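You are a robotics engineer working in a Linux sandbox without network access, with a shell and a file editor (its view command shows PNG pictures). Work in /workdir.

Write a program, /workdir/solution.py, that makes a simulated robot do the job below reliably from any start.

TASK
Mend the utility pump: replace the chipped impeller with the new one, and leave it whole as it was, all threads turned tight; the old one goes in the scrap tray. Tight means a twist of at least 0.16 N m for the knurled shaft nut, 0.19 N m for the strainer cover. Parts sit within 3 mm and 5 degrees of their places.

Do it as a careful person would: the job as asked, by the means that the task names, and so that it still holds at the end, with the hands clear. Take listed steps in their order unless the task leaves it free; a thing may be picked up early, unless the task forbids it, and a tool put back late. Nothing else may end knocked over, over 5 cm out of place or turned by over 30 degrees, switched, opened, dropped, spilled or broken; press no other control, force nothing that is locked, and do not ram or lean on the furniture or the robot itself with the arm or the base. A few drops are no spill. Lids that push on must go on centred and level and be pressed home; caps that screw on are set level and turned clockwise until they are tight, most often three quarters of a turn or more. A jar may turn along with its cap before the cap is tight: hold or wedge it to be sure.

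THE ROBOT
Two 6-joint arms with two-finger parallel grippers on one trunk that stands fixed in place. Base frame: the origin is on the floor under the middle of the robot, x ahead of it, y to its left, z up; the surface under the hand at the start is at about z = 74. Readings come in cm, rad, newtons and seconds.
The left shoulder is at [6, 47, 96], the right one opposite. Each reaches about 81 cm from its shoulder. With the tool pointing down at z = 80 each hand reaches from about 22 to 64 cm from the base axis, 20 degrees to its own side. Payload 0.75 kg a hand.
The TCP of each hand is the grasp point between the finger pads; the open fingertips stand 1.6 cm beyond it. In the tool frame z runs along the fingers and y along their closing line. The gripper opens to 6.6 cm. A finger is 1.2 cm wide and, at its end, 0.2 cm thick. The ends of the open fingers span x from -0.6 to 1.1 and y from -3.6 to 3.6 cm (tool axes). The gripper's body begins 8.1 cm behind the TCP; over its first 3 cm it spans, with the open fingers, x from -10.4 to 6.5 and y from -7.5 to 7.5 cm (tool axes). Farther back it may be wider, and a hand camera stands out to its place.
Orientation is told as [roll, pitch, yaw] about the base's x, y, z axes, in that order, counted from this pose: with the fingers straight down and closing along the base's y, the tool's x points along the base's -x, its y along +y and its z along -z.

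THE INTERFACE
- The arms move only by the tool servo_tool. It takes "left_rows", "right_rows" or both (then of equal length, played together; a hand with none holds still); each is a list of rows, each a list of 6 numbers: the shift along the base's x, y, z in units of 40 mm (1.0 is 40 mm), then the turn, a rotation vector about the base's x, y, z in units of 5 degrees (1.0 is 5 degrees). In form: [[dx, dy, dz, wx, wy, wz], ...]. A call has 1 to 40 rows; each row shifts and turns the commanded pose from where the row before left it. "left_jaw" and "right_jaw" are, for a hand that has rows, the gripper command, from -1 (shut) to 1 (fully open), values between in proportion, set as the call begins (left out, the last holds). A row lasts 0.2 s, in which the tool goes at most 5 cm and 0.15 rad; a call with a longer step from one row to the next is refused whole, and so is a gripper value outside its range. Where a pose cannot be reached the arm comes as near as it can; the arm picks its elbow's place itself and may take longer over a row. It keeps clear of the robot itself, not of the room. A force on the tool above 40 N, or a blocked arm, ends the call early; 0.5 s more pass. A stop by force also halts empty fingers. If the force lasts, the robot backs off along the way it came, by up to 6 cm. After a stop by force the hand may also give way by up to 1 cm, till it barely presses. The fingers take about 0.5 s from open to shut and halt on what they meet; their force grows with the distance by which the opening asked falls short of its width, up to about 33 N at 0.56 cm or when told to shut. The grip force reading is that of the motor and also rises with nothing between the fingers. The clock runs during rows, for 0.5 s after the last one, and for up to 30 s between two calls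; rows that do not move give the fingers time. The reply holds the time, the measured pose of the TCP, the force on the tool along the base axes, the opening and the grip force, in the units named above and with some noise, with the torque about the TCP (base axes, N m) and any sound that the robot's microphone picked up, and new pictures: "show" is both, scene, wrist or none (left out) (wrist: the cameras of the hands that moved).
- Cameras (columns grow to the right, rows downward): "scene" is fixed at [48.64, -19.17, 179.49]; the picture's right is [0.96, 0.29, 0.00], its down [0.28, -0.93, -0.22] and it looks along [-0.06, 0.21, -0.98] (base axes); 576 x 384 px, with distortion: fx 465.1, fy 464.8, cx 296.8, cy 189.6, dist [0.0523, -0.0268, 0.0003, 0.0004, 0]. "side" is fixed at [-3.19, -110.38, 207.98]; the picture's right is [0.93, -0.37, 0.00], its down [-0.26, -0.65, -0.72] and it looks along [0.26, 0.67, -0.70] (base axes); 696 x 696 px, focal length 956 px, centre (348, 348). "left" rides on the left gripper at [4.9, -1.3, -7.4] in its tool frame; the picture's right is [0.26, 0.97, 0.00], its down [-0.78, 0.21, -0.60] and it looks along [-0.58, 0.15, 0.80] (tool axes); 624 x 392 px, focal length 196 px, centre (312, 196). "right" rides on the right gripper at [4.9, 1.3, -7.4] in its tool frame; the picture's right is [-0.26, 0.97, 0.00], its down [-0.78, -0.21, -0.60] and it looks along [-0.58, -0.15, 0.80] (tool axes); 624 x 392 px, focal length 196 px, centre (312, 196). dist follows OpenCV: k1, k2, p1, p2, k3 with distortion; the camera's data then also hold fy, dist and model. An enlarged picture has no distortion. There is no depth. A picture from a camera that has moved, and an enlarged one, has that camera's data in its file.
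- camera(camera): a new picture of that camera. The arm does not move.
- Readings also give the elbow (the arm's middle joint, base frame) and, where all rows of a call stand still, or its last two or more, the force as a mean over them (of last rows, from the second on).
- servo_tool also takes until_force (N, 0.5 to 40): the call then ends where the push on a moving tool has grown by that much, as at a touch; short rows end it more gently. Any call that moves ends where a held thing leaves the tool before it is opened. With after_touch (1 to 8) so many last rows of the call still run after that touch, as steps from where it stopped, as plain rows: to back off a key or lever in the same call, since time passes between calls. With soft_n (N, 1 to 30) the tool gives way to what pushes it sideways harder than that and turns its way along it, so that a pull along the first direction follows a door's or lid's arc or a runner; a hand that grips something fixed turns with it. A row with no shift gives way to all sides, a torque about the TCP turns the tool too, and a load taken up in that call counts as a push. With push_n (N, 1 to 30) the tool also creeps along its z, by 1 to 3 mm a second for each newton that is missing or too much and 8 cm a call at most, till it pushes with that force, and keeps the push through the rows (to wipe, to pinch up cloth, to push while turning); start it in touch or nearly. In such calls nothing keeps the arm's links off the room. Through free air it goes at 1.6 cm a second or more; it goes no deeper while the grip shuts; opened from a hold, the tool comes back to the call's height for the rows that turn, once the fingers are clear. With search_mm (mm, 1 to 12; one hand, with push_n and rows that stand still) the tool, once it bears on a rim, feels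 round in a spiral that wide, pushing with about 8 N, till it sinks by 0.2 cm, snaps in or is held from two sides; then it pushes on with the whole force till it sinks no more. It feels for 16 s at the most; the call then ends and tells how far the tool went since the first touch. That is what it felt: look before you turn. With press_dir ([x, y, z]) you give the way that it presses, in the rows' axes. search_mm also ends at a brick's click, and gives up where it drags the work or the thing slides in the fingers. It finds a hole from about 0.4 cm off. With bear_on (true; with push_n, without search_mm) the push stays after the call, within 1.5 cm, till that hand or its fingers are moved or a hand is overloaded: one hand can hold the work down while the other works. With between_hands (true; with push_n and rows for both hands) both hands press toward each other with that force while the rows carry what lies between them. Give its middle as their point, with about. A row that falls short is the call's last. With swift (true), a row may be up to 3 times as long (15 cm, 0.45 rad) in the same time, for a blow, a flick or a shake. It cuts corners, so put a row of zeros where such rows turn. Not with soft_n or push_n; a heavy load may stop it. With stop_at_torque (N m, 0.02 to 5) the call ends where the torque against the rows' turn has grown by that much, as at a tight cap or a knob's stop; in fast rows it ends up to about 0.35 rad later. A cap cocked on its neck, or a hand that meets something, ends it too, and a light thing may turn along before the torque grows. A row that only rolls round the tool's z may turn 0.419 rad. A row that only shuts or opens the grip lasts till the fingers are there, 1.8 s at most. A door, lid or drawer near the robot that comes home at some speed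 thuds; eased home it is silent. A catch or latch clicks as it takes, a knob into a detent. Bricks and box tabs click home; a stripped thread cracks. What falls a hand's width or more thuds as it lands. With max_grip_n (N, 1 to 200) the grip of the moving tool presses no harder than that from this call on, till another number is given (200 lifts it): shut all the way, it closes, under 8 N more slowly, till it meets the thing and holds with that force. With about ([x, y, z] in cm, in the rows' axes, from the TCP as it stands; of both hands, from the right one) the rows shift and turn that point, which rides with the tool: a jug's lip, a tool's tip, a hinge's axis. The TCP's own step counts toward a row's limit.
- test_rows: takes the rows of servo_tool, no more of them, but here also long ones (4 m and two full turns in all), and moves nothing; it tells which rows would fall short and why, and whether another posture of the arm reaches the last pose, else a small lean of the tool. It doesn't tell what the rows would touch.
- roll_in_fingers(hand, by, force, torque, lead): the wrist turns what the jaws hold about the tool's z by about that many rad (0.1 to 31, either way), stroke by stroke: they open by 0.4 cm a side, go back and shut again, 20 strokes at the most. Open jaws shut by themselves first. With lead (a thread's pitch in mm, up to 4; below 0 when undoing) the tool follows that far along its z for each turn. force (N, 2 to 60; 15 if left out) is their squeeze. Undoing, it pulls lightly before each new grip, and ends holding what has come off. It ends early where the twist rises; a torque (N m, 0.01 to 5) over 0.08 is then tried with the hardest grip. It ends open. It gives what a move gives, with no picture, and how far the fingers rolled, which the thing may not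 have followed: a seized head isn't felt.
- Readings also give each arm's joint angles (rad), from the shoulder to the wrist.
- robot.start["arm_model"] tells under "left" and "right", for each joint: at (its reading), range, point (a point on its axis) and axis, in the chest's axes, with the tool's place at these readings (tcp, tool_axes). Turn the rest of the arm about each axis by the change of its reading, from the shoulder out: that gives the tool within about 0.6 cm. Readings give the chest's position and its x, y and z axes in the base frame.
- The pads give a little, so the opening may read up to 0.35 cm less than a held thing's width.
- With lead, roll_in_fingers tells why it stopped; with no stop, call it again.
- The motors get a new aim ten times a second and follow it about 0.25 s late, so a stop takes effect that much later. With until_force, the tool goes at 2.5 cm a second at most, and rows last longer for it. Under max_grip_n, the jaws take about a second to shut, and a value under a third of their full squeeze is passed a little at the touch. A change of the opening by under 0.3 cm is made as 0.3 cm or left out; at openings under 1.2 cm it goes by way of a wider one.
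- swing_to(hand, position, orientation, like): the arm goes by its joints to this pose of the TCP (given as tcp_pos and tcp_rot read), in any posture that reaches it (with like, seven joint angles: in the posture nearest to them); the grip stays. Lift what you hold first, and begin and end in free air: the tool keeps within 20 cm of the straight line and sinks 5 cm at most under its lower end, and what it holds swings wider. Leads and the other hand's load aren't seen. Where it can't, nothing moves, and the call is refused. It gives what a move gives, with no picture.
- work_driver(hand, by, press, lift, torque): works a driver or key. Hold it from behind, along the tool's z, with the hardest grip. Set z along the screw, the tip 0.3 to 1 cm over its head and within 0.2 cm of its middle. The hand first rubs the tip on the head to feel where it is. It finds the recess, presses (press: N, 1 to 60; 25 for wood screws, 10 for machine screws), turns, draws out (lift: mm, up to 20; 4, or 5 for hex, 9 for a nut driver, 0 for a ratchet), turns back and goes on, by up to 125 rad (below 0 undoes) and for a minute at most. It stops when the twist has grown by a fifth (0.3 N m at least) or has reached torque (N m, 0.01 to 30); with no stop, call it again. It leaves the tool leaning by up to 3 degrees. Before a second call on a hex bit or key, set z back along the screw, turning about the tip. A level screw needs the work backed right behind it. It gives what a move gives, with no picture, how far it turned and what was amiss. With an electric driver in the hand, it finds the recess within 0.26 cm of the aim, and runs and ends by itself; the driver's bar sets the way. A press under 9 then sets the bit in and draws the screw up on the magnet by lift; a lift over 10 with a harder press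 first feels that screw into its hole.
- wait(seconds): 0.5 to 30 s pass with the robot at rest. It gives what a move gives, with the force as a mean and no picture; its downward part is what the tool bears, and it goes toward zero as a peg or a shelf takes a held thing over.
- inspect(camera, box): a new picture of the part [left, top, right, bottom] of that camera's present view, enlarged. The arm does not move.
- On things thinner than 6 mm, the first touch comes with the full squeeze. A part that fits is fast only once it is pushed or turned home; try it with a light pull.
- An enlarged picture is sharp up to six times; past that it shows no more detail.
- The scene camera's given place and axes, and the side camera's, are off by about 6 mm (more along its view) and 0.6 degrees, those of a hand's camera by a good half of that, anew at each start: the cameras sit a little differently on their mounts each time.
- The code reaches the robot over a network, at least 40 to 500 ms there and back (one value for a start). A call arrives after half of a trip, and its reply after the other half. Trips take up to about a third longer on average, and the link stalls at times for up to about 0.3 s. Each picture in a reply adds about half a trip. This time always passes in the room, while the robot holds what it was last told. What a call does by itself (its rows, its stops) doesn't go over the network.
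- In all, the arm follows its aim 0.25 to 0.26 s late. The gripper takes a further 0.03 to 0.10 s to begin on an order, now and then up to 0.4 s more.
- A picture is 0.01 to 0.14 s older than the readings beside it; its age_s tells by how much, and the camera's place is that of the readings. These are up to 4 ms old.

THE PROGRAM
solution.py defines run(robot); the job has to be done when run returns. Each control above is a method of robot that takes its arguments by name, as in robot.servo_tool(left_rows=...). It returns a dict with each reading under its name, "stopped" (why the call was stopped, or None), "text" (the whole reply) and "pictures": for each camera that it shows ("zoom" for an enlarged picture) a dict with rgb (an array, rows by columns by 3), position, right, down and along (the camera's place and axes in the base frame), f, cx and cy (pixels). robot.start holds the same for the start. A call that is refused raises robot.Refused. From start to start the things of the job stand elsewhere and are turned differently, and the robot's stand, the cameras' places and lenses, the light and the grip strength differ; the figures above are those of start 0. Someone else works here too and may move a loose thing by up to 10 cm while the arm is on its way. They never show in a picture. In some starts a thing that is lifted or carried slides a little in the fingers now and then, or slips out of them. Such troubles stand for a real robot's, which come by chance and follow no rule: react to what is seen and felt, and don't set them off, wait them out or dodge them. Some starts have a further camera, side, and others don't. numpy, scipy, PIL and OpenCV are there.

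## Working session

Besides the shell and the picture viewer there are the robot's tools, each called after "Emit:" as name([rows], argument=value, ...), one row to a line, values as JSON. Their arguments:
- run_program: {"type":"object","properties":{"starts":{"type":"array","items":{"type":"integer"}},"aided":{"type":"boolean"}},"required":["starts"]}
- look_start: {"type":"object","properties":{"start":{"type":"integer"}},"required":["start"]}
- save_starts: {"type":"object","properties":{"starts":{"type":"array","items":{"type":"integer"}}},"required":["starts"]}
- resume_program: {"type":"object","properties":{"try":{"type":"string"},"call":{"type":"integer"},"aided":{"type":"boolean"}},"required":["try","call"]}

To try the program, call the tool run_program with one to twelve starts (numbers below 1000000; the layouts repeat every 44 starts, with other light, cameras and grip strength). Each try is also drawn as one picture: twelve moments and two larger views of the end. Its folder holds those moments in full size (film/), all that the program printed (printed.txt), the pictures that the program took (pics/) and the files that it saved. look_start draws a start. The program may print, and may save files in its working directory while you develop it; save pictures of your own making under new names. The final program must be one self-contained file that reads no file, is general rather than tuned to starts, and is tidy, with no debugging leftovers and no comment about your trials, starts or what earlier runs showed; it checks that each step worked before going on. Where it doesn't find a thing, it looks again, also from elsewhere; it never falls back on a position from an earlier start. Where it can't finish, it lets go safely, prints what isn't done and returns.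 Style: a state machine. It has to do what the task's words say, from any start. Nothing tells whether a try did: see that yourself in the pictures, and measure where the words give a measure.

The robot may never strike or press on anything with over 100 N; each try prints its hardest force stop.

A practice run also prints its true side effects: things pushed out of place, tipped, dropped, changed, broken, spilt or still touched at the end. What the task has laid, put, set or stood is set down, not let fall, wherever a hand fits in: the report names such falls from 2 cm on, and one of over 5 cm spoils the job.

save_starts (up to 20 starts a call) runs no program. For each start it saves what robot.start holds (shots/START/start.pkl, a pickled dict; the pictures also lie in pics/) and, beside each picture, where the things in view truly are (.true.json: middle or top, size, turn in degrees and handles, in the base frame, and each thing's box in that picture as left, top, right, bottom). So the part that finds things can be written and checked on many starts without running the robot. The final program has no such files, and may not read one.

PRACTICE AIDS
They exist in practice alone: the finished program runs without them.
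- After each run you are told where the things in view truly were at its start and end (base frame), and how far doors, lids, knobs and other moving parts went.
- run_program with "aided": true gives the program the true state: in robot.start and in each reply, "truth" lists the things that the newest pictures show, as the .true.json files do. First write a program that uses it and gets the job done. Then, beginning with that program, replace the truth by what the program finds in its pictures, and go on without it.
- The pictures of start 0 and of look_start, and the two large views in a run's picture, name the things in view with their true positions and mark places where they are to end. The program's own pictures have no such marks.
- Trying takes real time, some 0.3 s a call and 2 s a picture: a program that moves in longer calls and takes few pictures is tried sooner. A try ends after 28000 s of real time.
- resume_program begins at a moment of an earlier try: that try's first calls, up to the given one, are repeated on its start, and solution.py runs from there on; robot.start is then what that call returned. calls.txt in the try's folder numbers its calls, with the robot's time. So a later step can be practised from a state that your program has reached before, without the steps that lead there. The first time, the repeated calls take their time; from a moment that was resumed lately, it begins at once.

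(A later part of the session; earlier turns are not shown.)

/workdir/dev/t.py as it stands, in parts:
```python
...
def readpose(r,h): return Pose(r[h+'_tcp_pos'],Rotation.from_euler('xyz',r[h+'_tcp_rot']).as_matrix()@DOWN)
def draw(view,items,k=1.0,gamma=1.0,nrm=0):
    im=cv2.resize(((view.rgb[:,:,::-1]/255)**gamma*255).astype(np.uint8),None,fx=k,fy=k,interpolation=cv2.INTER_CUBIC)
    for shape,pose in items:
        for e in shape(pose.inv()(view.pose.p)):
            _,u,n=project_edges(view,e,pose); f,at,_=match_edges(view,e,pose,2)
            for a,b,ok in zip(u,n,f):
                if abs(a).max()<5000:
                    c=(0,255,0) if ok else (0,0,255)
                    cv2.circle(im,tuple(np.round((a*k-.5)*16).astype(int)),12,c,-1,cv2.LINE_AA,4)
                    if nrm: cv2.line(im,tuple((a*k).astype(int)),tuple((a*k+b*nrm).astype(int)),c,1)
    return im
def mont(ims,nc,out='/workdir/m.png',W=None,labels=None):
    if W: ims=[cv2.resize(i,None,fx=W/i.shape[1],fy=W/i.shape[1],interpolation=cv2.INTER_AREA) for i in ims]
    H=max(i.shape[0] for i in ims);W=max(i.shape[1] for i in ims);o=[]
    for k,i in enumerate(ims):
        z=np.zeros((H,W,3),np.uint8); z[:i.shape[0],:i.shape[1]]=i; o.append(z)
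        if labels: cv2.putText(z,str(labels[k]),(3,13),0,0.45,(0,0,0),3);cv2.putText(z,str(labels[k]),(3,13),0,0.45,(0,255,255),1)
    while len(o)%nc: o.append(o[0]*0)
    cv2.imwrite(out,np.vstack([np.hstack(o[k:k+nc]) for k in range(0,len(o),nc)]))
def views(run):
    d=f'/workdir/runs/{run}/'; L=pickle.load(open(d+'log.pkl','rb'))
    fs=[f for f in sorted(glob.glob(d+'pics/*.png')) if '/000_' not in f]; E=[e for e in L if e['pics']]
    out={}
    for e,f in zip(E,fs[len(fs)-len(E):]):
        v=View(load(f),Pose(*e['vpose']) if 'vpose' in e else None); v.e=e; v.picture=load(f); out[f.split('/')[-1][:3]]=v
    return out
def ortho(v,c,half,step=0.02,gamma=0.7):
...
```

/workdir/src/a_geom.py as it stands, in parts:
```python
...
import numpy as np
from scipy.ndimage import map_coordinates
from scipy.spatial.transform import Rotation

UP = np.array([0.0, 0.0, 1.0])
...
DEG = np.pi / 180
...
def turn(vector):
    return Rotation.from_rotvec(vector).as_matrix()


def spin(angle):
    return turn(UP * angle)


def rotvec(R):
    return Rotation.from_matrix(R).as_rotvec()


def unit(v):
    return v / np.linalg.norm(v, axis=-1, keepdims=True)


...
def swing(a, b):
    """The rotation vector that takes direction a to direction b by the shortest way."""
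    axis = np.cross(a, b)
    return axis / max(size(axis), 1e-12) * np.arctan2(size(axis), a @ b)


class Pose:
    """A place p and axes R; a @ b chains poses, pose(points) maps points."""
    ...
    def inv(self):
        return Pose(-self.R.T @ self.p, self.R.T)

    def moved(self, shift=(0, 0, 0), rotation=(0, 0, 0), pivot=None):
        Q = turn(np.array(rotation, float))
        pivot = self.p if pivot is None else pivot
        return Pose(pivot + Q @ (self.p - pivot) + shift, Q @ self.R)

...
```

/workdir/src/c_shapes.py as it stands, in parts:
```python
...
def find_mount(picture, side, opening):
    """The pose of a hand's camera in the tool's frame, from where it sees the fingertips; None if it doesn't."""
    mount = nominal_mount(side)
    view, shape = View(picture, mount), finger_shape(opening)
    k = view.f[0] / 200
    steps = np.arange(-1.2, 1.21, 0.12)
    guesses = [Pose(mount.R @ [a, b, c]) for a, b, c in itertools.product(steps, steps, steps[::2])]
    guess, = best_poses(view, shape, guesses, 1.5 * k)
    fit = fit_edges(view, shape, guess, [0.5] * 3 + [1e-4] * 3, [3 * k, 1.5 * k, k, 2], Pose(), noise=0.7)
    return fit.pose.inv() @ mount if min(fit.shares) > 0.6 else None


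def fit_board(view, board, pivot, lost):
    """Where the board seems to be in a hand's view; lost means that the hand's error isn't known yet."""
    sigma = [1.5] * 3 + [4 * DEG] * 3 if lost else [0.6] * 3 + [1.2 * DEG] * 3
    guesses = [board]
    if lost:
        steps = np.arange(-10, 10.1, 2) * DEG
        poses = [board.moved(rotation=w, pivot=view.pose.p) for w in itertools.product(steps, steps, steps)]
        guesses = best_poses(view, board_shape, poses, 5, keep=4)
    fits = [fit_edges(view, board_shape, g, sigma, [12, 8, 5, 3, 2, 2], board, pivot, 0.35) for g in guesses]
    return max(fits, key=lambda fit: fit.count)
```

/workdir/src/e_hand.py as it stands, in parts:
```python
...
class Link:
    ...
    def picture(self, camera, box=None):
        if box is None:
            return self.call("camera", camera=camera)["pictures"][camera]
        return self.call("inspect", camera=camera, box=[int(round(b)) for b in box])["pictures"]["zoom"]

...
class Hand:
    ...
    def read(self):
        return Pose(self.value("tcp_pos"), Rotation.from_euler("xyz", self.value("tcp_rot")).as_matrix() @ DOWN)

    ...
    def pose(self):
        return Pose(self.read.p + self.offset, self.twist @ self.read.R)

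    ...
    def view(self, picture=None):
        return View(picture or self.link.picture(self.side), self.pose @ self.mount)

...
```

```bash
cd /workdir && cat runs/025_start0/printed.txt | cut -c1-210 | tail -28; cat dev/e12.py | cut -c1-240; cat runs/020_start0/printed.txt | cut -c1-200 | tail -16; ls -la --time-style=full-iso runs | tail -12
```

```text
7 t948 up [38.6  10.18 97.28] y109.2 [-0.2  0.4] lag [0.03 0.1  1.9 ] [  9. -11.  -0.] Mz -0.12 w 4.07 |  straine [38.8, 9.9, 94.2] [90.6, 97.7] y-56.0 t5 
33 t975 lowered [0.35 0.  ] 24 [38.61 10.26 94.08] y108.8 [-1.3 -0. ] lag [1.42 0.49 0.21] [-16.  13.   5.] Mz 0.11 w 4.07 |  straine [38.7, 9.9, 90.9] [87.8, 94.0] y-55.0 t0 
34 t978 pull [39.47 10.72 94.99] y109.7 [-0.8  0.3] lag [ 0.56  0.03 -0.7 ] [-5.  5. -4.] Mz 0.1 w 4.07 |  straine [39.6, 10.4, 91.8] [88.7, 94.9] y-55.0 t1 
55 t1002 lowered [ 0.   -0.22] 16 [38.55 10.04 94.12] y109.3 [-0.3 -0.6] lag [-0.58 -0.26 -2.45] [-0.  2. 14.] Mz -0.09 w 4.07 |  straine [38.7, 9.8, 91.0] [87.7, 94.2] y-55.0 t2 
56 t1018 search [38.57 10.18 93.99] y109.7 [-0.5  0.1] lag [-0.6  -0.4  -2.32] [-7. 10.  7.] Mz -0.13 w 4.07 |  straine [38.6, 9.9, 90.9] [87.8, 94.0] y-55.0 t0 
['the left tool went since the first touch: [0.02, 0.15, -0.14]']
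57 t1021 pull [38.6  10.28 94.83] y109.7 [0.8 0.6] lag [-0.63 -0.5  -3.16] [-5.  4. -4.] Mz 0.0 w 4.07 |  straine [38.7, 10.0, 91.7] [88.6, 94.8] y-55.0 t0 
88 t1054 lowered [0 0] 24 [38.45 10.25 94.04] y109.0 [-1.9 -1.8] lag [-1.04 -0.22 -2.11] [ 9. -8. 10.] Mz -0.11 w 4.07 |  straine [38.6, 9.9, 90.9] [87.8, 94.0] y-55.0 t0 
89 t1057 pull [37.71 10.59 94.68] y108.5 [ 0.1 -0.4] lag [-0.3  -0.56 -2.75] [-2.  4. -4.] Mz -0.02 w 4.07 |  straine [37.8, 10.3, 91.5] [88.4, 94.6] y-56.0 t0 
113 t1082 lowered [0. 0.] 22 [38.52 10.15 94.02] y108.6 [-0.5 -0.9] lag [-0.09 -0.92 -5.57] [-11.  15.  22.] Mz -0.13 w 4.07 |  straine [38.6, 9.9, 90.9] [87.8, 94.0] y-56.0 t0 
115 t1098 turn [38.54  9.97 93.65] y-204.6 [-0.2 -0.2] lag [-0.11 -0.74 -5.2 ] [-6.  8.  6.] Mz 0.17 w 4.07 |  straine [38.7, 9.7, 90.6] [87.5, 93.7] y-10.0 t0 
116 t1101 pull [38.49 10.02 93.67] y-204.8 [0.4 0.3] lag [-0.06 -0.79 -5.22] [-7. 12. -7.] Mz 0.04 w 4.07 |  straine [38.7, 9.8, 90.5] [87.5, 93.6] y-10.0 t0 utility [40.2, 9.8, 83.0] [75.4, 90.6] y-90.0 t0 
117 t1103 open [38.61  9.85 93.82] y-204.9 [ 0.1 -0. ] lag [-0.18 -0.62 -5.37] [-3.  3. -3.] Mz 0.07 w 6.55 |  straine [38.7, 9.8, 90.5] [87.5, 93.6] y-10.0 t0 
124 t1114 grip [38.6   9.89 93.59] y108.3 [-0.2 -0.4] lag [-0.1  -0.08 -5.28] [ 1. -0. -0.] Mz -0.11 w 4.18 |  straine [38.7, 9.8, 90.5] [87.5, 93.6] y-10.0 t0 
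125 t1123 turn [38.62 10.11 93.28] y-101.3 [-0.7 -0.6] lag [0. 0. 0.] [-0.  1.  1.] Mz -0.27 w 4.18 |  straine [38.7, 9.8, 90.3] [87.2, 93.4] y141.0 t0 stopped in row 29 (left hand): the torque grew by the amou
126 t1124 turn [38.62 10.1  93.28] y-102.7 [-0.8 -0.6] lag [0.   0.01 0.  ] [ 2. -3.  0.] Mz 0.35 w 4.18 |  straine [38.7, 9.8, 90.3] [87.2, 93.4] y140.0 t0 utility [40.2, 9.8, 83.0] [75.4, 90.5] y-90.0 t0 
127 t1125 turn [38.62 10.11 93.28] y-104.8 [-0.8 -0.5] lag [0. 0. 0.] [-0. -2. -0.] Mz 0.35 w 4.18 |  straine [38.7, 9.8, 90.3] [87.2, 93.4] y138.0 t0 utility [40.2, 9.8, 83.0] [75.4, 90.5] y-90.0 t0 
128 t1127 turn [38.62 10.11 93.28] y-107.3 [-0.8 -0.5] lag [0. 0. 0.] [-6.  5. -0.] Mz 0.37 w 4.18 |  straine [38.7, 9.8, 90.3] [87.2, 93.4] y135.0 t0 utility [40.2, 9.8, 83.0] [75.4, 90.5] y-90.0 t0 
129 t1128 turn [38.64 10.11 93.27] y-109.9 [-0.9 -0.4] lag [-0.02  0.    0.01] [ 6. -9.  5.] Mz 0.4 w 4.18 |  straine [38.7, 9.8, 90.3] [87.2, 93.4] y132.0 t0 utility [40.2, 9.8, 83.0] [75.4, 90.5] y-90.0 t0 
130 t1129 turn [38.63 10.11 93.27] y-112.2 [-0.9 -0.4] lag [-0.01  0.    0.01] [-6.  6.  0.] Mz 0.42 w 4.18 |  straine [38.7, 9.8, 90.3] [87.2, 93.4] y130.0 t0 utility [40.2, 9.8, 83.0] [75.4, 90.5] y-90.0 t0 
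131 t1130 turn [38.64 10.11 93.27] y-114.6 [-0.9 -0.3] lag [-0.02  0.    0.01] [-1. -0. -1.] Mz 0.47 w 4.18 |  straine [38.7, 9.8, 90.3] [87.2, 93.4] y128.0 t0 utility [40.2, 9.8, 83.0] [75.4, 90.5] y-90.0 t0 
132 t1131 turn [38.64 10.11 93.27] y-117.0 [-0.9 -0.3] lag [-0.02  0.    0.01] [-6.  6.  1.] Mz 0.46 w 4.18 |  straine [38.7, 9.8, 90.3] [87.2, 93.4] y125.0 t0 utility [40.2, 9.8, 83.0] [75.4, 90.5] y-90.0 t0 
133 t1132 turn [38.64 10.12 93.26] y-119.0 [-0.9 -0.1] lag [-0.02 -0.01  0.02] [-8.  8. -0.] Mz 0.65 w 4.18 |  straine [38.7, 9.8, 90.3] [87.2, 93.4] y124.0 t0 utility [40.2, 9.8, 83.0] [75.4, 90.5] y-90.0 t0 
134 t1134 turn [38.71 10.22 93.27] y-122.1 [-0.9 -0. ] lag [-0.09 -0.11  0.01] [-5.  4. -0.] Mz 0.42 w 4.14 |  straine [38.7, 9.8, 90.3] [87.2, 93.4] y124.0 t0 utility [40.2, 9.8, 83.0] [75.4, 90.5] y-90.0 t0 
135 t1135 turn [38.78 10.28 93.27] y-124.4 [-1.   0.1] lag [-0.16 -0.17  0.01] [-1.  0.  0.] Mz 0.5 w 4.11 |  straine [38.7, 9.8, 90.3] [87.2, 93.4] y124.0 t0 utility [40.2, 9.8, 83.0] [75.4, 90.5] y-90.0 t0 
136 t1136 turn [38.84 10.35 93.27] y-126.7 [-1.   0.1] lag [-0.22 -0.24  0.01] [-4.  6.  1.] Mz 0.54 w 4.07 |  straine [38.7, 9.8, 90.3] [87.2, 93.4] y123.0 t0 utility [40.2, 9.8, 83.0] [75.4, 90.5] y-90.0 t0 
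137 t1137 turn [38.85 10.35 93.27] y-128.6 [-1.1  0.1] lag [-0.23 -0.24  0.01] [-3.  4.  0.] Mz 0.65 w 4.07 |  straine [38.7, 9.8, 90.3] [87.2, 93.4] y123.0 t0 utility [40.2, 9.8, 83.0] [75.4, 90.5] y-90.0 t0 
@dev
def run(robot):
    link,h,R=setup(robot)
    h.offset=np.array([38.42,9.9,89.87])-h.read.p; h.aim=h.read.moved([-0.02,0.2,0.49])
    def rep(tag):
        c=TRUTH['chipped impeller']; p=TRUTH['utility pump']; r=h
        print(h.link.n,tag,c['centre'],c['foot_top_z'],c['yaw'],c['tilt'],'pump',p['centre'][:2],p['yaw'],'|',h.pose.p,f'yaw {h.split(h.pose)[0]/DEG:.1f}','lag',h.aim.p-h.read.p,np.round(h.value('ft_force')),h.value('moment'),h.opening,h.va
    for i in range(12):
        c=h.aim.raised(1.15-(h.aim.p-h.read.p)[2])
        h.follow([c.moved(rotation=UP*4.5*DEG*np.sin(k*np.pi/4)) for k in range(17)],1); rep('wiggle')
        if h.pose.p[2]>91.2: break
    h.nudge([0,0,2]); rep('up')
    for i in range(2):
      for dz in (-0.5,)*7+(0.5,)*9:
        h.nudge([0,0,dz],step=0.25,rest=1); rep('z')
      break
9 z [38.5, 10.0, 91.8] [91.2, 92.5] -89.0 0 pump [39.9, 10.1] -89.0 | [38.49  9.85 92.85] yaw -33.3 lag [-0.09  0.25  0.58] [ 6. -9. -1.] [0.03, 0.09, -0.05] 5.48 32.9
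10 z [38.5, 10.0, 91.5] [90.8, 92.2] -89.0 0 pump [39.9, 10.1] -89.0 | [38.44  9.92 92.47] yaw -33.3 lag [-0.04  0.18  0.46] [ 8. -9.  0.] [0.06, 0.09, -0.06] 5.48 32.8
11 z [38.6, 10.0, 91.2] [90.5, 92.0] -89.0 1 pump [39.9, 10.1] -89.0 | [38.48  9.85 92.25] yaw -33.3 lag [-0.08  0.25  0.18] [ 3. -4. -0.] [0.0, 0.05, -0.07] 5.48 32.8
12 z [38.5, 10.1, 90.8] [90.1, 91.5] -89.0 1 pump [39.9, 10.1] -89.0 | [38.42  9.91 91.82] yaw -33.3 lag [-0.02  0.19  0.11] [ 5. -5.  0.] [0.0, 0.08, -0.08] 5.48 33.1
13 z [38.6, 9.9, 90.8] [90.0, 91.5] -89.0 1 pump [39.9, 10.1] -89.0 | [38.55  9.8  91.77] yaw -33.3 lag [-0.15  0.3  -0.34] [ 1. -2.  2.] [0.03, 0.13, -0.04] 5.48 32.8
14 z [38.6, 9.9, 90.5] [89.7, 91.2] -89.0 2 pump [39.9, 10.1] -89.0 | [38.55  9.81 91.47] yaw -33.3 lag [-0.15  0.29 -0.54] [ 1. -2.  3.] [0.12, 0.14, -0.09] 5.48 33.1
15 z [38.6, 9.9, 90.1] [89.3, 90.9] -89.0 2 pump [39.9, 10.1] -89.0 | [38.58  9.82 91.1 ] yaw -33.3 lag [-0.18  0.28 -0.67] [-0. -2.  5.] [0.09, 0.18, -0.05] 5.48 32.4
16 z [38.6, 10.0, 90.1] [89.3, 90.9] -89.0 1 pump [39.9, 10.1] -89.0 | [38.54  9.87 91.1 ] yaw -33.3 lag [-0.14  0.23 -0.17] [-1.  2.  1.] [-0.11, 0.0, -0.05] 5.48 33.0
17 z [38.4, 10.2, 90.1] [89.4, 90.8] -89.0 1 pump [39.9, 10.1] -89.0 | [38.38 10.01 91.1 ] yaw -33.3 lag [0.02 0.09 0.33] [-2.  3. -2.] [-0.14, -0.01, -0.08] 5.48 32.9
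18 z [38.4, 10.2, 90.4] [89.7, 91.1] -89.0 0 pump [39.9, 10.1] -89.0 | [38.34 10.1  91.38] yaw -33.2 lag [0.06 0.   0.55] [-4.  4. -3.] [-0.09, -0.05, -0.07] 5.48 32.9
19 z [38.4, 10.2, 90.7] [90.0, 91.4] -89.0 0 pump [39.9, 10.1] -89.0 | [38.32 10.12 91.66] yaw -33.2 lag [ 0.08 -0.02  0.77] [-2.  2. -3.] [-0.13, -0.09, -0.07] 5.48 32.4
20 z [38.4, 10.2, 91.0] [90.3, 91.7] -89.0 0 pump [39.9, 10.1] -89.0 | [38.32 10.09 92.01] yaw -33.2 lag [0.08 0.01 0.92] [-1.  1. -4.] [-0.08, -0.05, -0.05] 5.48 33.3
21 z [38.4, 10.2, 91.3] [90.6, 92.0] -89.0 0 pump [39.9, 10.1] -89.0 | [38.33 10.09 92.29] yaw -33.2 lag [0.07 0.01 1.14] [ 0.  0. -5.] [-0.08, 0.0, 0.0] 5.48 32.9
22 z [38.4, 10.2, 91.8] [91.1, 92.5] -89.0 1 pump [39.9, 10.1] -89.0 | [38.37 10.1  92.79] yaw -33.1 lag [0.03 0.   1.14] [ 1. -1. -6.] [-0.13, -0.08, 0.03] 5.48 32.4
23 z [38.4, 10.3, 92.3] [91.6, 93.1] -89.0 1 pump [39.9, 10.1] -89.0 | [38.32 10.13 93.34] yaw -33.1 lag [ 0.08 -0.03  1.09] [ 2. -2. -5.] [-0.09, -0.05, 0.06] 5.48 33.1
24 z [38.5, 10.1, 93.1] [92.4, 93.8] -89.0 0 pump [39.9, 10.1] -89.0 | [38.47 10.01 94.11] yaw -33.1 lag [-0.07  0.09  0.82] [-1.  1. -4.] [-0.12, -0.04, 0.04] 5.48 33.0
drwxr-xr-x  4 agent agent 4096 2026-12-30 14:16:58.138259981 +0000 014_start0
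drwxr-xr-x  4 agent agent 4096 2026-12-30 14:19:12.110264878 +0000 015_start0
drwxr-xr-x  3 agent agent 4096 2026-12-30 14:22:43.502272604 +0000 016_start0
drwxr-xr-x  3 agent agent 4096 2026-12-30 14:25:11.918278029 +0000 017_start0
drwxr-xr-x  3 agent agent 4096 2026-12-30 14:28:20.826284933 +0000 018_start0
drwxr-xr-x  3 agent agent 4096 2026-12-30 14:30:18.882289248 +0000 019_start0
drwxr-xr-x  3 agent agent 4096 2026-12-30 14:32:25.542293877 +0000 020_start0
drwxr-xr-x  4 agent agent 4096 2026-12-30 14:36:45.418303376 +0000 021_start0
drwxr-xr-x  4 agent agent 4096 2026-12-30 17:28:43.750680502 +0000 022_start0
drwxr-xr-x  3 agent agent 4096 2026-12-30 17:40:02.222705300 +0000 023_start0
drwxr-xr-x  4 agent agent 4096 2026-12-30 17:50:51.742729039 +0000 024_start0
drwxr-xr-x  4 agent agent 4096 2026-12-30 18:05:24.346760932 +0000 025_start0
```

```bash
cd /workdir && cat > dev/a13.py <<'E'
exec(open('/workdir/dev/t.py').read())
V=views('024_start0'); v=V['586']; T={t['name']:t for t in v.e['r']['truth']}; c=T['strainer cover']['centre']; print(c,v.pose.p)
a=ortho(v,np.array([c[0],c[1],79.6]),5,0.0125)
V=views('021_start0'); v=V['406']; print(v.pose.p)
b=ortho(v,np.array([31,-2.5,77.35]),3.2,0.008)
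mont([a,b],2)
E
python3 dev/a13.py
```

```text
[34.6, 26.2, 78.5] [29.345 24.692 97.198]
[26.747 -1.093 90.871]
```

View /workdir/m.png

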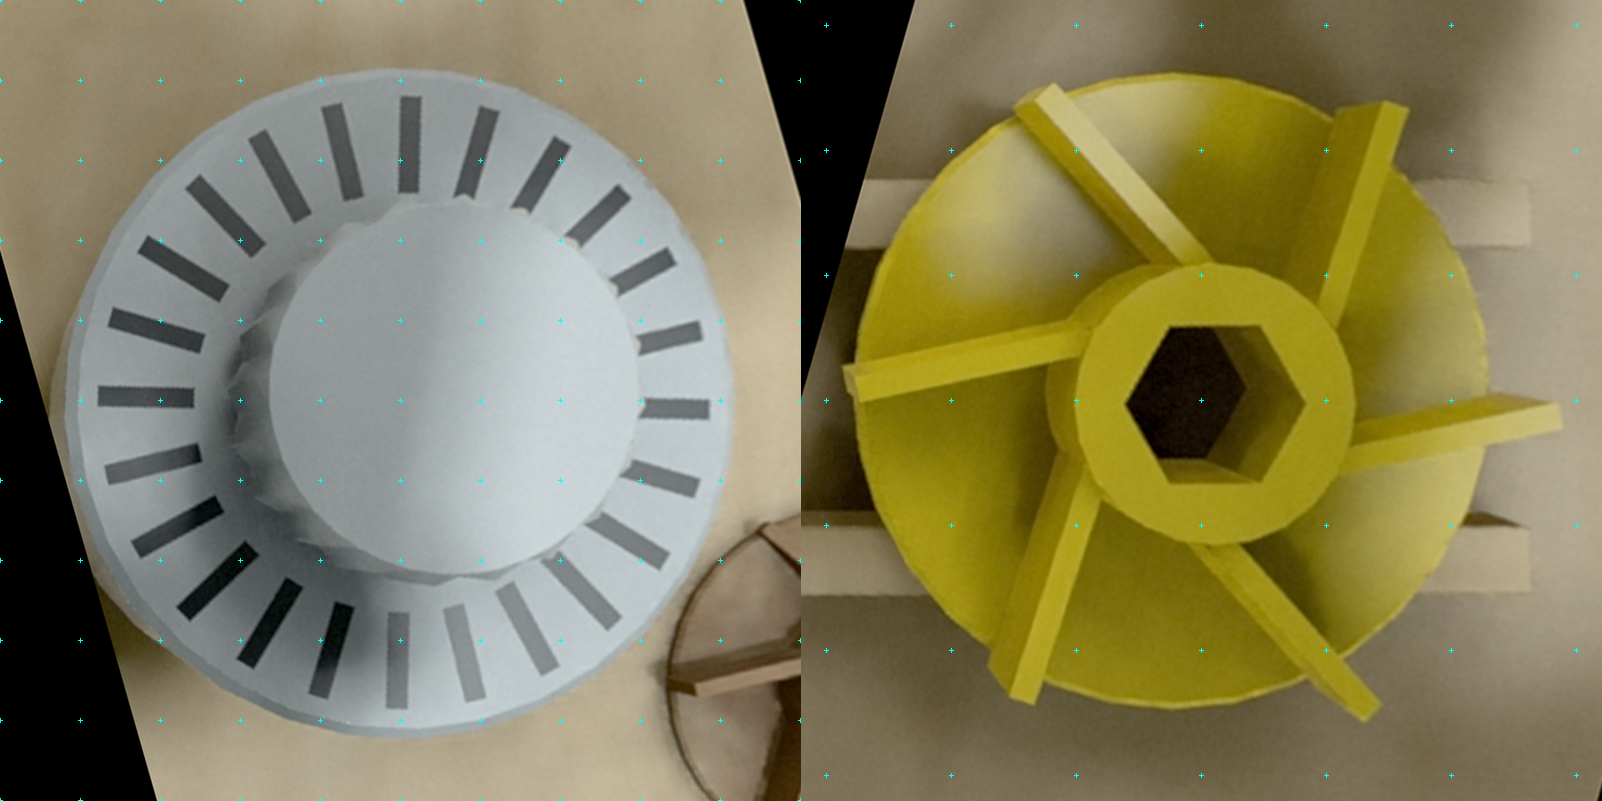

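```bash
cd /workdir && cp -r src src_old && cat > src/b_view.py <<'E'


# ---------------------------------------------------------------- pictures and edge fitting

class View:
    """A picture, its lens and the pose of its camera (x right, y down, z along)."""

    def __init__(self, picture, pose=None):
        self.rgb = np.asarray(picture["rgb"], np.float32)
        self.height, self.width = self.rgb.shape[:2]
        self.f = np.array([picture["f"], picture.get("fy", picture["f"])])
        self.centre = np.array([picture["cx"], picture["cy"]])
        self.dist = picture.get("dist")
        axes = np.array([picture["right"], picture["down"], picture["along"]]).T
        self.pose = pose or Pose(picture["position"], turn(rotvec(axes)))
        self.clear = np.zeros((self.height, self.width), np.uint8)
        self.clear[3:-3, 3:-3] = 1
        self.cache = {}

    def distort(self, xy):
        if self.dist is None:
            return xy
        k1, k2, p1, p2, k3 = self.dist
        x, y = xy[..., 0], xy[..., 1]
        r2 = np.minimum(x * x + y * y, 2.0)
        k = 1 + r2 * (k1 + r2 * (k2 + r2 * k3))
        return np.stack([x * k + 2 * p1 * x * y + p2 * (r2 + 2 * x * x),
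                         y * k + 2 * p2 * x * y + p1 * (r2 + 2 * y * y)], -1)

    def pixels(self, points):
        q = (np.asarray(points) - self.pose.p) @ self.pose.R
        return self.distort(q[..., :2] / np.maximum(q[..., 2:], 0.05)) * self.f + self.centre

    def on_plane(self, point, z):
        """Where the line of sight through a point meets the level plane at height z."""
        ray = point - self.pose.p
        return self.pose.p + ray * (z - self.pose.p[2]) / ray[2]

    def hide(self, points):
        """Marks what lies behind the hull of these points as out of sight."""
        hull = cv2.convexHull(np.clip(self.pixels(points), -2e4, 2e4).astype(np.int32))
        cv2.fillConvexPoly(self.clear, hull, 0)

    def shows(self, u):
        column, row = np.moveaxis(np.clip(u, 0, [self.width - 1, self.height - 1]).astype(int), -1, 0)
        return self.clear[row, column] > 0

    def scale(self, point):
        """Pixels to a cm at this point."""
        return self.f[0] / max((point - self.pose.p) @ self.pose.R[:, 2], 1.0)

    def channel(self, name, blur=0.7):
        if (name, blur) not in self.cache:
            rgb = cv2.GaussianBlur(self.rgb, (0, 0), blur)
            r, g, b = np.moveaxis(rgb, 2, 0)
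            total = r + g + b
            self.cache[name, blur] = {
                "light": lambda: total / 3,
                "shade": lambda: np.log(total / 3 + 20),
                "colour": lambda: np.log(rgb + 25),
                "warm": lambda: (r - b) / (total + 90),
                "yellow": lambda: ((r + g) / 2 - b) / ((r + g) / 2 + 20),
                "red": lambda: (r - np.maximum(g, b)) / (r + 30),
            }[name]()
        return self.cache[name, blur]

    def sample(self, name, u, blur=0.7):
        channel = self.channel(name, blur)
        at = np.clip(u - 0.5, -1, 1e4).astype(np.float32).reshape(-1, u.shape[-2], 2)
        values = cv2.remap(channel, at, None, cv2.INTER_LINEAR, borderMode=cv2.BORDER_REPLICATE)
        return values.reshape(u.shape[:-1] + channel.shape[2:])

    def top_down(self, name, centre, half, step):
        """The channel on a level square round centre: values, which of them are in view, their places."""
        s = np.arange(-half, half + step / 2, step)
        grid = np.stack(np.broadcast_arrays(s[:, None], s[None, :], 0.0), -1) + centre
        u = self.pixels(grid)
        blur = max(0.5, round(0.4 * step * self.scale(centre), 1))
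        return self.sample(name, u, blur), self.shows(u), grid


class Edges:
    """Points on a thing's edges, in its own frame. Seen from above, the thing lies left of the tangents.

    sign is +1 where the channel is higher on the thing than beside it, -1 where lower, 0 for any change of colour.
    least is the smallest step in the channel that counts; lit leaves out edges that border on something dark.
    """

    def __init__(self, points, tangents, channel="colour", sign=0, least=0.05, lit=False):
        self.points, self.tangents = points, tangents
        self.channel, self.sign, self.least, self.lit = channel, sign, least, lit

    def contrast(self, step):
        return step * self.sign if self.sign else np.linalg.norm(step, axis=-1)


def line(a, b, n):
    a, b = np.array(a, float), np.array(b, float)
    return a + (b - a) * ((np.arange(n) + 0.5) / n)[:, None], np.tile(unit(b - a), (n, 1))


def arc(radius, z, n, middle=0.0, half=np.pi, centre=(0, 0)):
    a = middle + half * (2 * (np.arange(n) + 0.5) / n - 1)
    outward = np.c_[np.cos(a), np.sin(a), np.zeros(n)]
    return radius * outward + [*centre, z], np.cross(UP, outward)


def joined(parts):
    return tuple(np.concatenate(column) for column in zip(*parts))


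def all_round(n, *parts):
    """Edges repeated n times round the z axis."""
    points, tangents = joined(parts)
    return joined([(points @ Q.T, tangents @ Q.T) for Q in turn(np.outer(np.arange(n) * 2 * np.pi / n, UP))])


def project_edges(view, points, tangents):
    """Edge points in the picture, with the picture's outward normals."""
    u = view.pixels(points)
    t = view.pixels(points + 0.01 * tangents) - u
    return u, np.stack([-t[..., 1], t[..., 0]], -1) / (np.linalg.norm(t, axis=-1, keepdims=True) + 1e-9)


def well_lit(view, *places):
    dark = 0.27 * np.percentile(view.channel("light")[::4, ::4], 85)
    return np.min([view.sample("light", u) for u in places], axis=0) > dark


def match_edges(view, edges, pose, reach, grain=1.0):
    """Searches across each edge point for the step in the picture: which were found, where, and the normals."""
    u, n = project_edges(view, pose(edges.points), edges.tangents @ pose.R.T)
    s = grain * np.arange(-reach - 1.5, reach + 1.51, 0.5)
    side = grain * np.c_[-n[:, 1], n[:, 0]]
    profile = sum(view.sample(edges.channel, u[:, None] + s[:, None] * n[:, None] + o * side[:, None], 0.7 * grain)
                  for o in (-1, 0, 1)) / 3
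    step, s = edges.contrast(profile[:, :-4] - profile[:, 4:]), s[2:-2]
    k = (step * (1 - 0.4 * (s / s[-1]) ** 2)).argmax(1)
    rows = np.arange(len(u))
    for _ in range(2):
        k = np.clip(k, 1, len(s) - 2)
        k = k - 1 + np.stack([step[rows, k + i] for i in (-1, 0, 1)]).argmax(0)
    found = (k > 0) & (k < len(s) - 1)
    k = np.clip(k, 1, len(s) - 2)
    a, b, c = (step[rows, k + i] for i in (-1, 0, 1))
    at = u + n * (s[k] + grain * np.clip(0.25 * (a - c) / (a - 2 * b + c - 1e-9), -0.5, 0.5))[:, None]
    found &= (b > edges.least) & view.shows(at)
    if edges.lit:
        found &= well_lit(view, at + 3 * n, at - 3 * n)
    return found, at, n


def best_poses(view, shape, guess, shifts, turns, gap, pivot=None, keep=1):
    """Of all these shifts and turns of a guess, those that best lay the thing's edges on steps gap pixels wide."""
    turned = [guess.moved(rotation=w, pivot=pivot) for w in turns]
    shifts = np.array(shifts, float)[:, None, None]
    score = 0.0
    for edges in shape(guess.inv()(view.pose.p)):
        points = shifts + np.array([T(edges.points) for T in turned])
        u, n = project_edges(view, points, np.array([edges.tangents @ T.R.T for T in turned]))
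        inner, outer = u - gap * n, u + gap * n
        step = edges.contrast(view.sample(edges.channel, inner, gap / 2) - view.sample(edges.channel, outer, gap / 2))
        usable = view.shows(u) & (well_lit(view, inner, outer) if edges.lit else True)
        score = score + (np.tanh(step / (4 * edges.least)) * usable).sum(-1)
    best = np.unravel_index(np.argsort(-score, axis=None)[:keep], score.shape)
    return [turned[j].moved(shifts[i, 0, 0]) for i, j in zip(*best)]


def lattice(half, step, *axes):
    """All sums of multiples of step along the axes, up to half each way."""
    s = step * np.arange(-round(half / step), round(half / step) + 1)
    return np.array(list(itertools.product(s, repeat=len(axes)))) @ np.array(axes, float)


class Fit:
    """A fitted pose, how many of each group's edge points agree with it or are in sight, and its standard errors."""

    def __init__(self, pose, agree, seen, errors):
        self.pose, self.agree, self.seen, self.errors = pose, np.array(agree), np.array(seen), errors
        self.count = int(self.agree.sum())
        self.share = self.count / max(self.seen.sum(), 1)


def fit_edges(view, shape, pose, sigma, reaches, prior=None, pivot=None, noise=0.5, grain=1.0):
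    """Moves a rigid thing until its edges lie on those in the picture.

    shape(eye) gives the edges as seen from that point of the thing's frame. sigma holds how far the
    pose may differ from the prior in x, y, z (cm) and about x, y, z (rad), turning about pivot.
    reaches and noise count in units of grain pixels.
    """
    prior = prior or pose
    pivot = prior.p if pivot is None else pivot
    anchor = prior.inv()(pivot)
    stiffness = np.diag(1 / np.square(sigma))
    for reach in reaches:
        groups = shape(pose.inv()(view.pose.p))
        matches = [match_edges(view, edges, pose, reach, grain) for edges in groups]
        points, at, n = joined([(e.points[f], a[f], m[f]) for e, (f, a, m) in zip(groups, matches)])
        width = grain * max(noise, reach / 4)
        for _ in range(5):
            P, centre = pose(points), pose(anchor)
            u = view.pixels(P)
            miss = ((at - u) * n).sum(1)
            slope = np.stack([((view.pixels(P + 0.01 * e) - u) * n).sum(1) / 0.01 for e in np.eye(3)], 1)
            A = np.c_[slope, np.cross(P - centre, slope)]
            weight = 1 / (1 + (miss / width) ** 2) ** 2 / (2 * width) ** 2
            off = np.r_[centre - pivot, rotvec(pose.R @ prior.R.T)]
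            normal = A.T @ (A * weight[:, None]) + stiffness
            d = np.linalg.solve(normal, A.T @ (weight * miss) - stiffness @ off)
            pose = pose.moved(d[:3], d[3:], centre)
    places = [view.pixels(pose(edges.points)) for edges in groups]
    agree = [np.sum(f & (np.abs(((a - u) * m).sum(1)) < 2 * noise * grain)) for u, (f, a, m) in zip(places, matches)]
    return Fit(pose, agree, [view.shows(u).sum() for u in places], np.sqrt(np.diag(np.linalg.inv(normal))))
E
cat > dev/shapes_p.py <<'E'
P=dict(fl_r=5.5,sc_d=4.74,sc_r=0.26,sc_z=0.1,disc_r=2.55,disc_z=0.25,hub_r=1.1,bore=0.635,vane_z=1.15,vane_off=0.7,vane_t=0.1,vane_dir=12.5,
 nut_r=1.05,nut_c=0.52,nut_b=0.43,nut_k=1.08,slot_z=4.2,slot_in=2.6,slot_out=3.8,slot_w=0.125,knob_r=2.05,knob_z=6.2,tip_r=0.3)
def pump_shape(eye):
    screw = arc(P['sc_r'], P['sc_z'], 8, centre=(P['sc_d']*0.7071,P['sc_d']*0.7071))
    return [Edges(*arc(P['fl_r'], 0, 96), "shade", -1, 0.12), Edges(*all_round(4, screw), "shade", 1, 0.1)]
def impeller_shape(eye):
    Q=spin(P['vane_dir']*DEG)
    vanes=[line(Q@[1.1,y,P['vane_z']],Q@[2.65,y,P['vane_z']],7) for y in (-P['vane_off']-P['vane_t'],-P['vane_off']+P['vane_t'])]
    b=P['bore']
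    return [Edges(*arc(P['disc_r'],P['disc_z'],60)),Edges(*arc(P['hub_r'],1.3,30)),Edges(*all_round(6,line([0.28,b,1.3],[-0.28,b,1.3],5))),Edges(*all_round(6,*vanes))]
def nut_shape(eye):
    near=np.arctan2(eye[1],eye[0])
    return [Edges(*arc(P['nut_r'],1.2,48)),Edges(*arc(P['nut_c'],1.2,24)),Edges(*arc(P['nut_b'],1.11,24)),Edges(*arc(P['nut_k'],0,20,near,0.8))]
def cover_shape(eye):
    z,a,b,w=P['slot_z'],P['slot_in'],P['slot_out'],P['slot_w']
    sides=all_round(24,line([a+.2,-w,z],[b-.1,-w,z],2),line([b-.1,w,z],[a+.2,w,z],2))
    ends=all_round(24,line([b,-w,z],[b,w,z],1),line([a,w,z],[a,-w,z],1))
    return [Edges(*sides,"shade",-1,0.06),Edges(*ends,"shade",-1,0.06),Edges(*arc(P['knob_r'],P['knob_z'],36))]
E
python3 - <<'E'
import re
s=open('/workdir/dev/t.py').read()
s=s.replace("_,u,n=project_edges(view,e,pose); f,at,_=match_edges(view,e,pose,2)","u,n=project_edges(view,pose(e.points),e.tangents@pose.R.T); f,at,_=match_edges(view,e,pose,2,grain); f&=abs(((at-u)*n).sum(1))<grain")
s=s.replace("gamma=1.0,nrm=0)","gamma=1.0,nrm=0,grain=1.0)")
open('/workdir/dev/t.py','w').write(s)
s=open('/workdir/src/a_geom.py').read()
s=s.replace("from scipy.ndimage import map_coordinates\n","")
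open('/workdir/src/a_geom.py','w').write(s)
s=open('/workdir/src/c_shapes.py').read()
s=s.replace("""    steps = np.arange(-1.2, 1.21, 0.12)
    guesses = [Pose(mount.R @ [a, b, c]) for a, b, c in itertools.product(steps, steps, steps[::2])]
    guess, = best_poses(view, shape, guesses, 1.5 * k)
""","""    guess, = best_poses(view, shape, Pose(), lattice(1.08, 0.12, *mount.R.T), [np.zeros(3)], 1.5 * k)
""").replace("if min(fit.shares) > 0.6","if min(fit.agree / np.maximum(fit.seen, 1)) > 0.6")
s=s.replace("""        steps = np.arange(-10, 10.1, 2) * DEG
        poses = [board.moved(rotation=w, pivot=view.pose.p) for w in itertools.product(steps, steps, steps)]
        guesses = best_poses(view, board_shape, poses, 5, keep=4)
""","""        guesses = best_poses(view, board_shape, board, [np.zeros(3)], lattice(10 * DEG, 2 * DEG, *np.eye(3)), 5, view.pose.p, 4)
""")
open('/workdir/src/c_shapes.py','w').write(s)
E
cat > dev/a14.py <<'E'
exec(open('/workdir/dev/t.py').read()); exec(open('/workdir/dev/shapes_p.py').read())
SH={'utility pump':(pump_shape,0,1),'chipped impeller':(impeller_shape,60,3),'new impeller':(impeller_shape,60,3),'knurled':(nut_shape,0,1.3),'strainer cover':(cover_shape,15,4)}
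cases=[('010_start0','095','utility'),('010_start0','096','utility'),('010_start0','096','chipped'),('010_start0','099','knurled'),('010_start0','088','strainer'),('012_start0','315','knurled'),('012_start0','321','knurled'),('012_start0','331','chipped'),('021_start0','406','new'),('021_start0','423','new'),('021_start0','445','new'),('021_start0','422','utility'),('022_start0','457','knurled'),('022_start0','469','knurled'),('024_start0','586','strainer')]
VV={}; ims=[]
for run,k,name in cases:
    if run not in VV: VV[run]=views(run)
    v=VV[run][k]; T={t['name']:t for t in v.e['r']['truth']}; t=[t for n,t in T.items() if name in n][0]
    shape,per,rad=[s for n,s in SH.items() if name in n or n in t['name']][0]
    p=np.array([*t['centre'][:2],t['foot_top_z'][0]])
    if name=='utility': p=np.array([p[0]-1.5,p[1],87.2])
    g=Pose(p,spin((t['yaw']+90)*DEG)); t0=time.time()
    sc=v.scale(p); grain=max(1,round(sc/40,1))
    turns=[UP*a*DEG for a in (np.arange(0,per,per/12) if per else [0])]
    g2,=best_poses(v,shape,g,lattice(0.6,0.06 if name=='knurled' else 0.1,[1,0,0],[0,1,0]),turns,max(1.5,0.06*sc))
    f=fit_edges(v,shape,g2,[0.5]*3+[3*DEG if name!='utility' else 0.3*DEG]*2+[0.2],[5,3,2,2],grain=grain)
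    print(run[:3],k,name,'d',f.pose.p-p,'tilt',(swing(UP,f.pose.R[:,2])[:2]/DEG).round(1),'yaw %.1f'%(f.pose.yaw/DEG),t['yaw'],t['tilt'],f.agree,f.seen,'%.2f'%f.share,f.errors[:3],(f.errors[3:]/DEG).round(1),'%.2fs'%(time.time()-t0))
    ims.append(draw(v,[(shape,f.pose)],gamma=0.7,grain=grain))
mont(ims,3)
E
python3 dev/a14.py
```

```text
010 095 utility d [-0.037  0.089 -0.03 ] tilt [-0.1 -0. ] yaw -0.3 -90.0 0 [85 19] [96 32] 0.81 [0.013 0.016 0.039] [0.3 0.3 0.4] 0.03s
010 096 utility d [-0.069  0.09   0.059] tilt [-0.1 -0. ] yaw 0.2 -90.0 0 [57  8] [66 24] 0.72 [0.011 0.008 0.014] [0.2 0.2 0.2] 0.02s
010 096 chipped d [-0.159  0.094 -0.095] tilt [ 0.6 -1. ] yaw 0.6 -90.0 0 [21 14  7 44] [60 30 30 84] 0.42 [0.015 0.01  0.043] [0.6 0.4 0.2] 0.12s
010 099 knurled d [-0.082 -0.009  0.311] tilt [-0.4 -0.9] yaw 0.1 -90.0 0 [45 20 17 10] [48 24 24 20] 0.79 [0.023 0.017 0.032] [ 0.9  0.7 11.4] 0.02s
010 088 strainer d [-0.084  0.129  0.214] tilt [ 0.3 -0.2] yaw -76.9 -167.0 0 [52 26 13] [96 48 36] 0.51 [0.023 0.022 0.016] [0.3 0.2 0.1] 0.10s
012 315 knurled d [0.026 0.084 0.219] tilt [0.3 1.8] yaw -23.1 -113.0 2 [40 17 22 10] [48 24 24 20] 0.77 [0.02  0.025 0.033] [ 0.8  0.8 11.4] 0.04s
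012 321 knurled d [-0.101  0.206  0.24 ] tilt [ 1.4 -0.4] yaw -129.1 141.0 2 [36 14 23 18] [48 24 24 20] 0.78 [0.023 0.017 0.034] [ 0.9  0.6 11.4] 0.03s
012 331 chipped d [-0.256 -0.064 -0.08 ] tilt [ 1.3 -0.3] yaw 1.2 -89.0 0 [15  8  3 37] [54 30 30 84] 0.32 [0.021 0.011 0.044] [0.5 0.4 0.2] 0.12s
021 406 new d [0.002 0.02  0.124] tilt [0.9 0.8] yaw 0.1 -90.0 0 [ 7 29 16 73] [60 30 30 84] 0.61 [0.021 0.014 0.049] [0.6 0.5 0.2] 0.12s
021 423 new d [ 0.038 -0.155  0.145] tilt [-1.  0.] yaw -1.2 -91.0 1 [21 28 28 66] [60 30 30 84] 0.70 [0.018 0.008 0.025] [0.3 0.3 0.2] 0.10s
021 445 new d [-0.033 -0.072  0.154] tilt [1. 1.] yaw 0.9 -89.0 1 [ 4 26 24 79] [60 30 30 84] 0.65 [0.026 0.011 0.035] [0.4 0.4 0.2] 0.09s
021 422 utility d [ 0.004 -0.138 -0.093] tilt [-0.  0.] yaw 0.8 -89.0 0 [60 14] [96 32] 0.58 [0.014 0.016 0.053] [0.3 0.3 0.5] 0.02s
022 457 knurled d [-0.087  0.042  0.11 ] tilt [0.4 0.2] yaw -127.1 143.0 1 [42 11 16 20] [48 24 24 20] 0.77 [0.019 0.015 0.028] [ 0.8  0.5 11.5] 0.04s
022 469 knurled d [-0.011  0.061  0.289] tilt [ 1.1 -0.2] yaw -18.0 -108.0 1 [42 11 23 13] [48 24 24 20] 0.77 [0.018 0.022 0.032] [ 0.7  0.8 11.4] 0.03s
024 586 strainer d [ 0.048 -0.024  0.106] tilt [ 0.2 -0.6] yaw -76.3 -166.0 0 [95 39 21] [96 48 36] 0.86 [0.021 0.018 0.026] [0.2 0.2 0.1] 0.07s
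```

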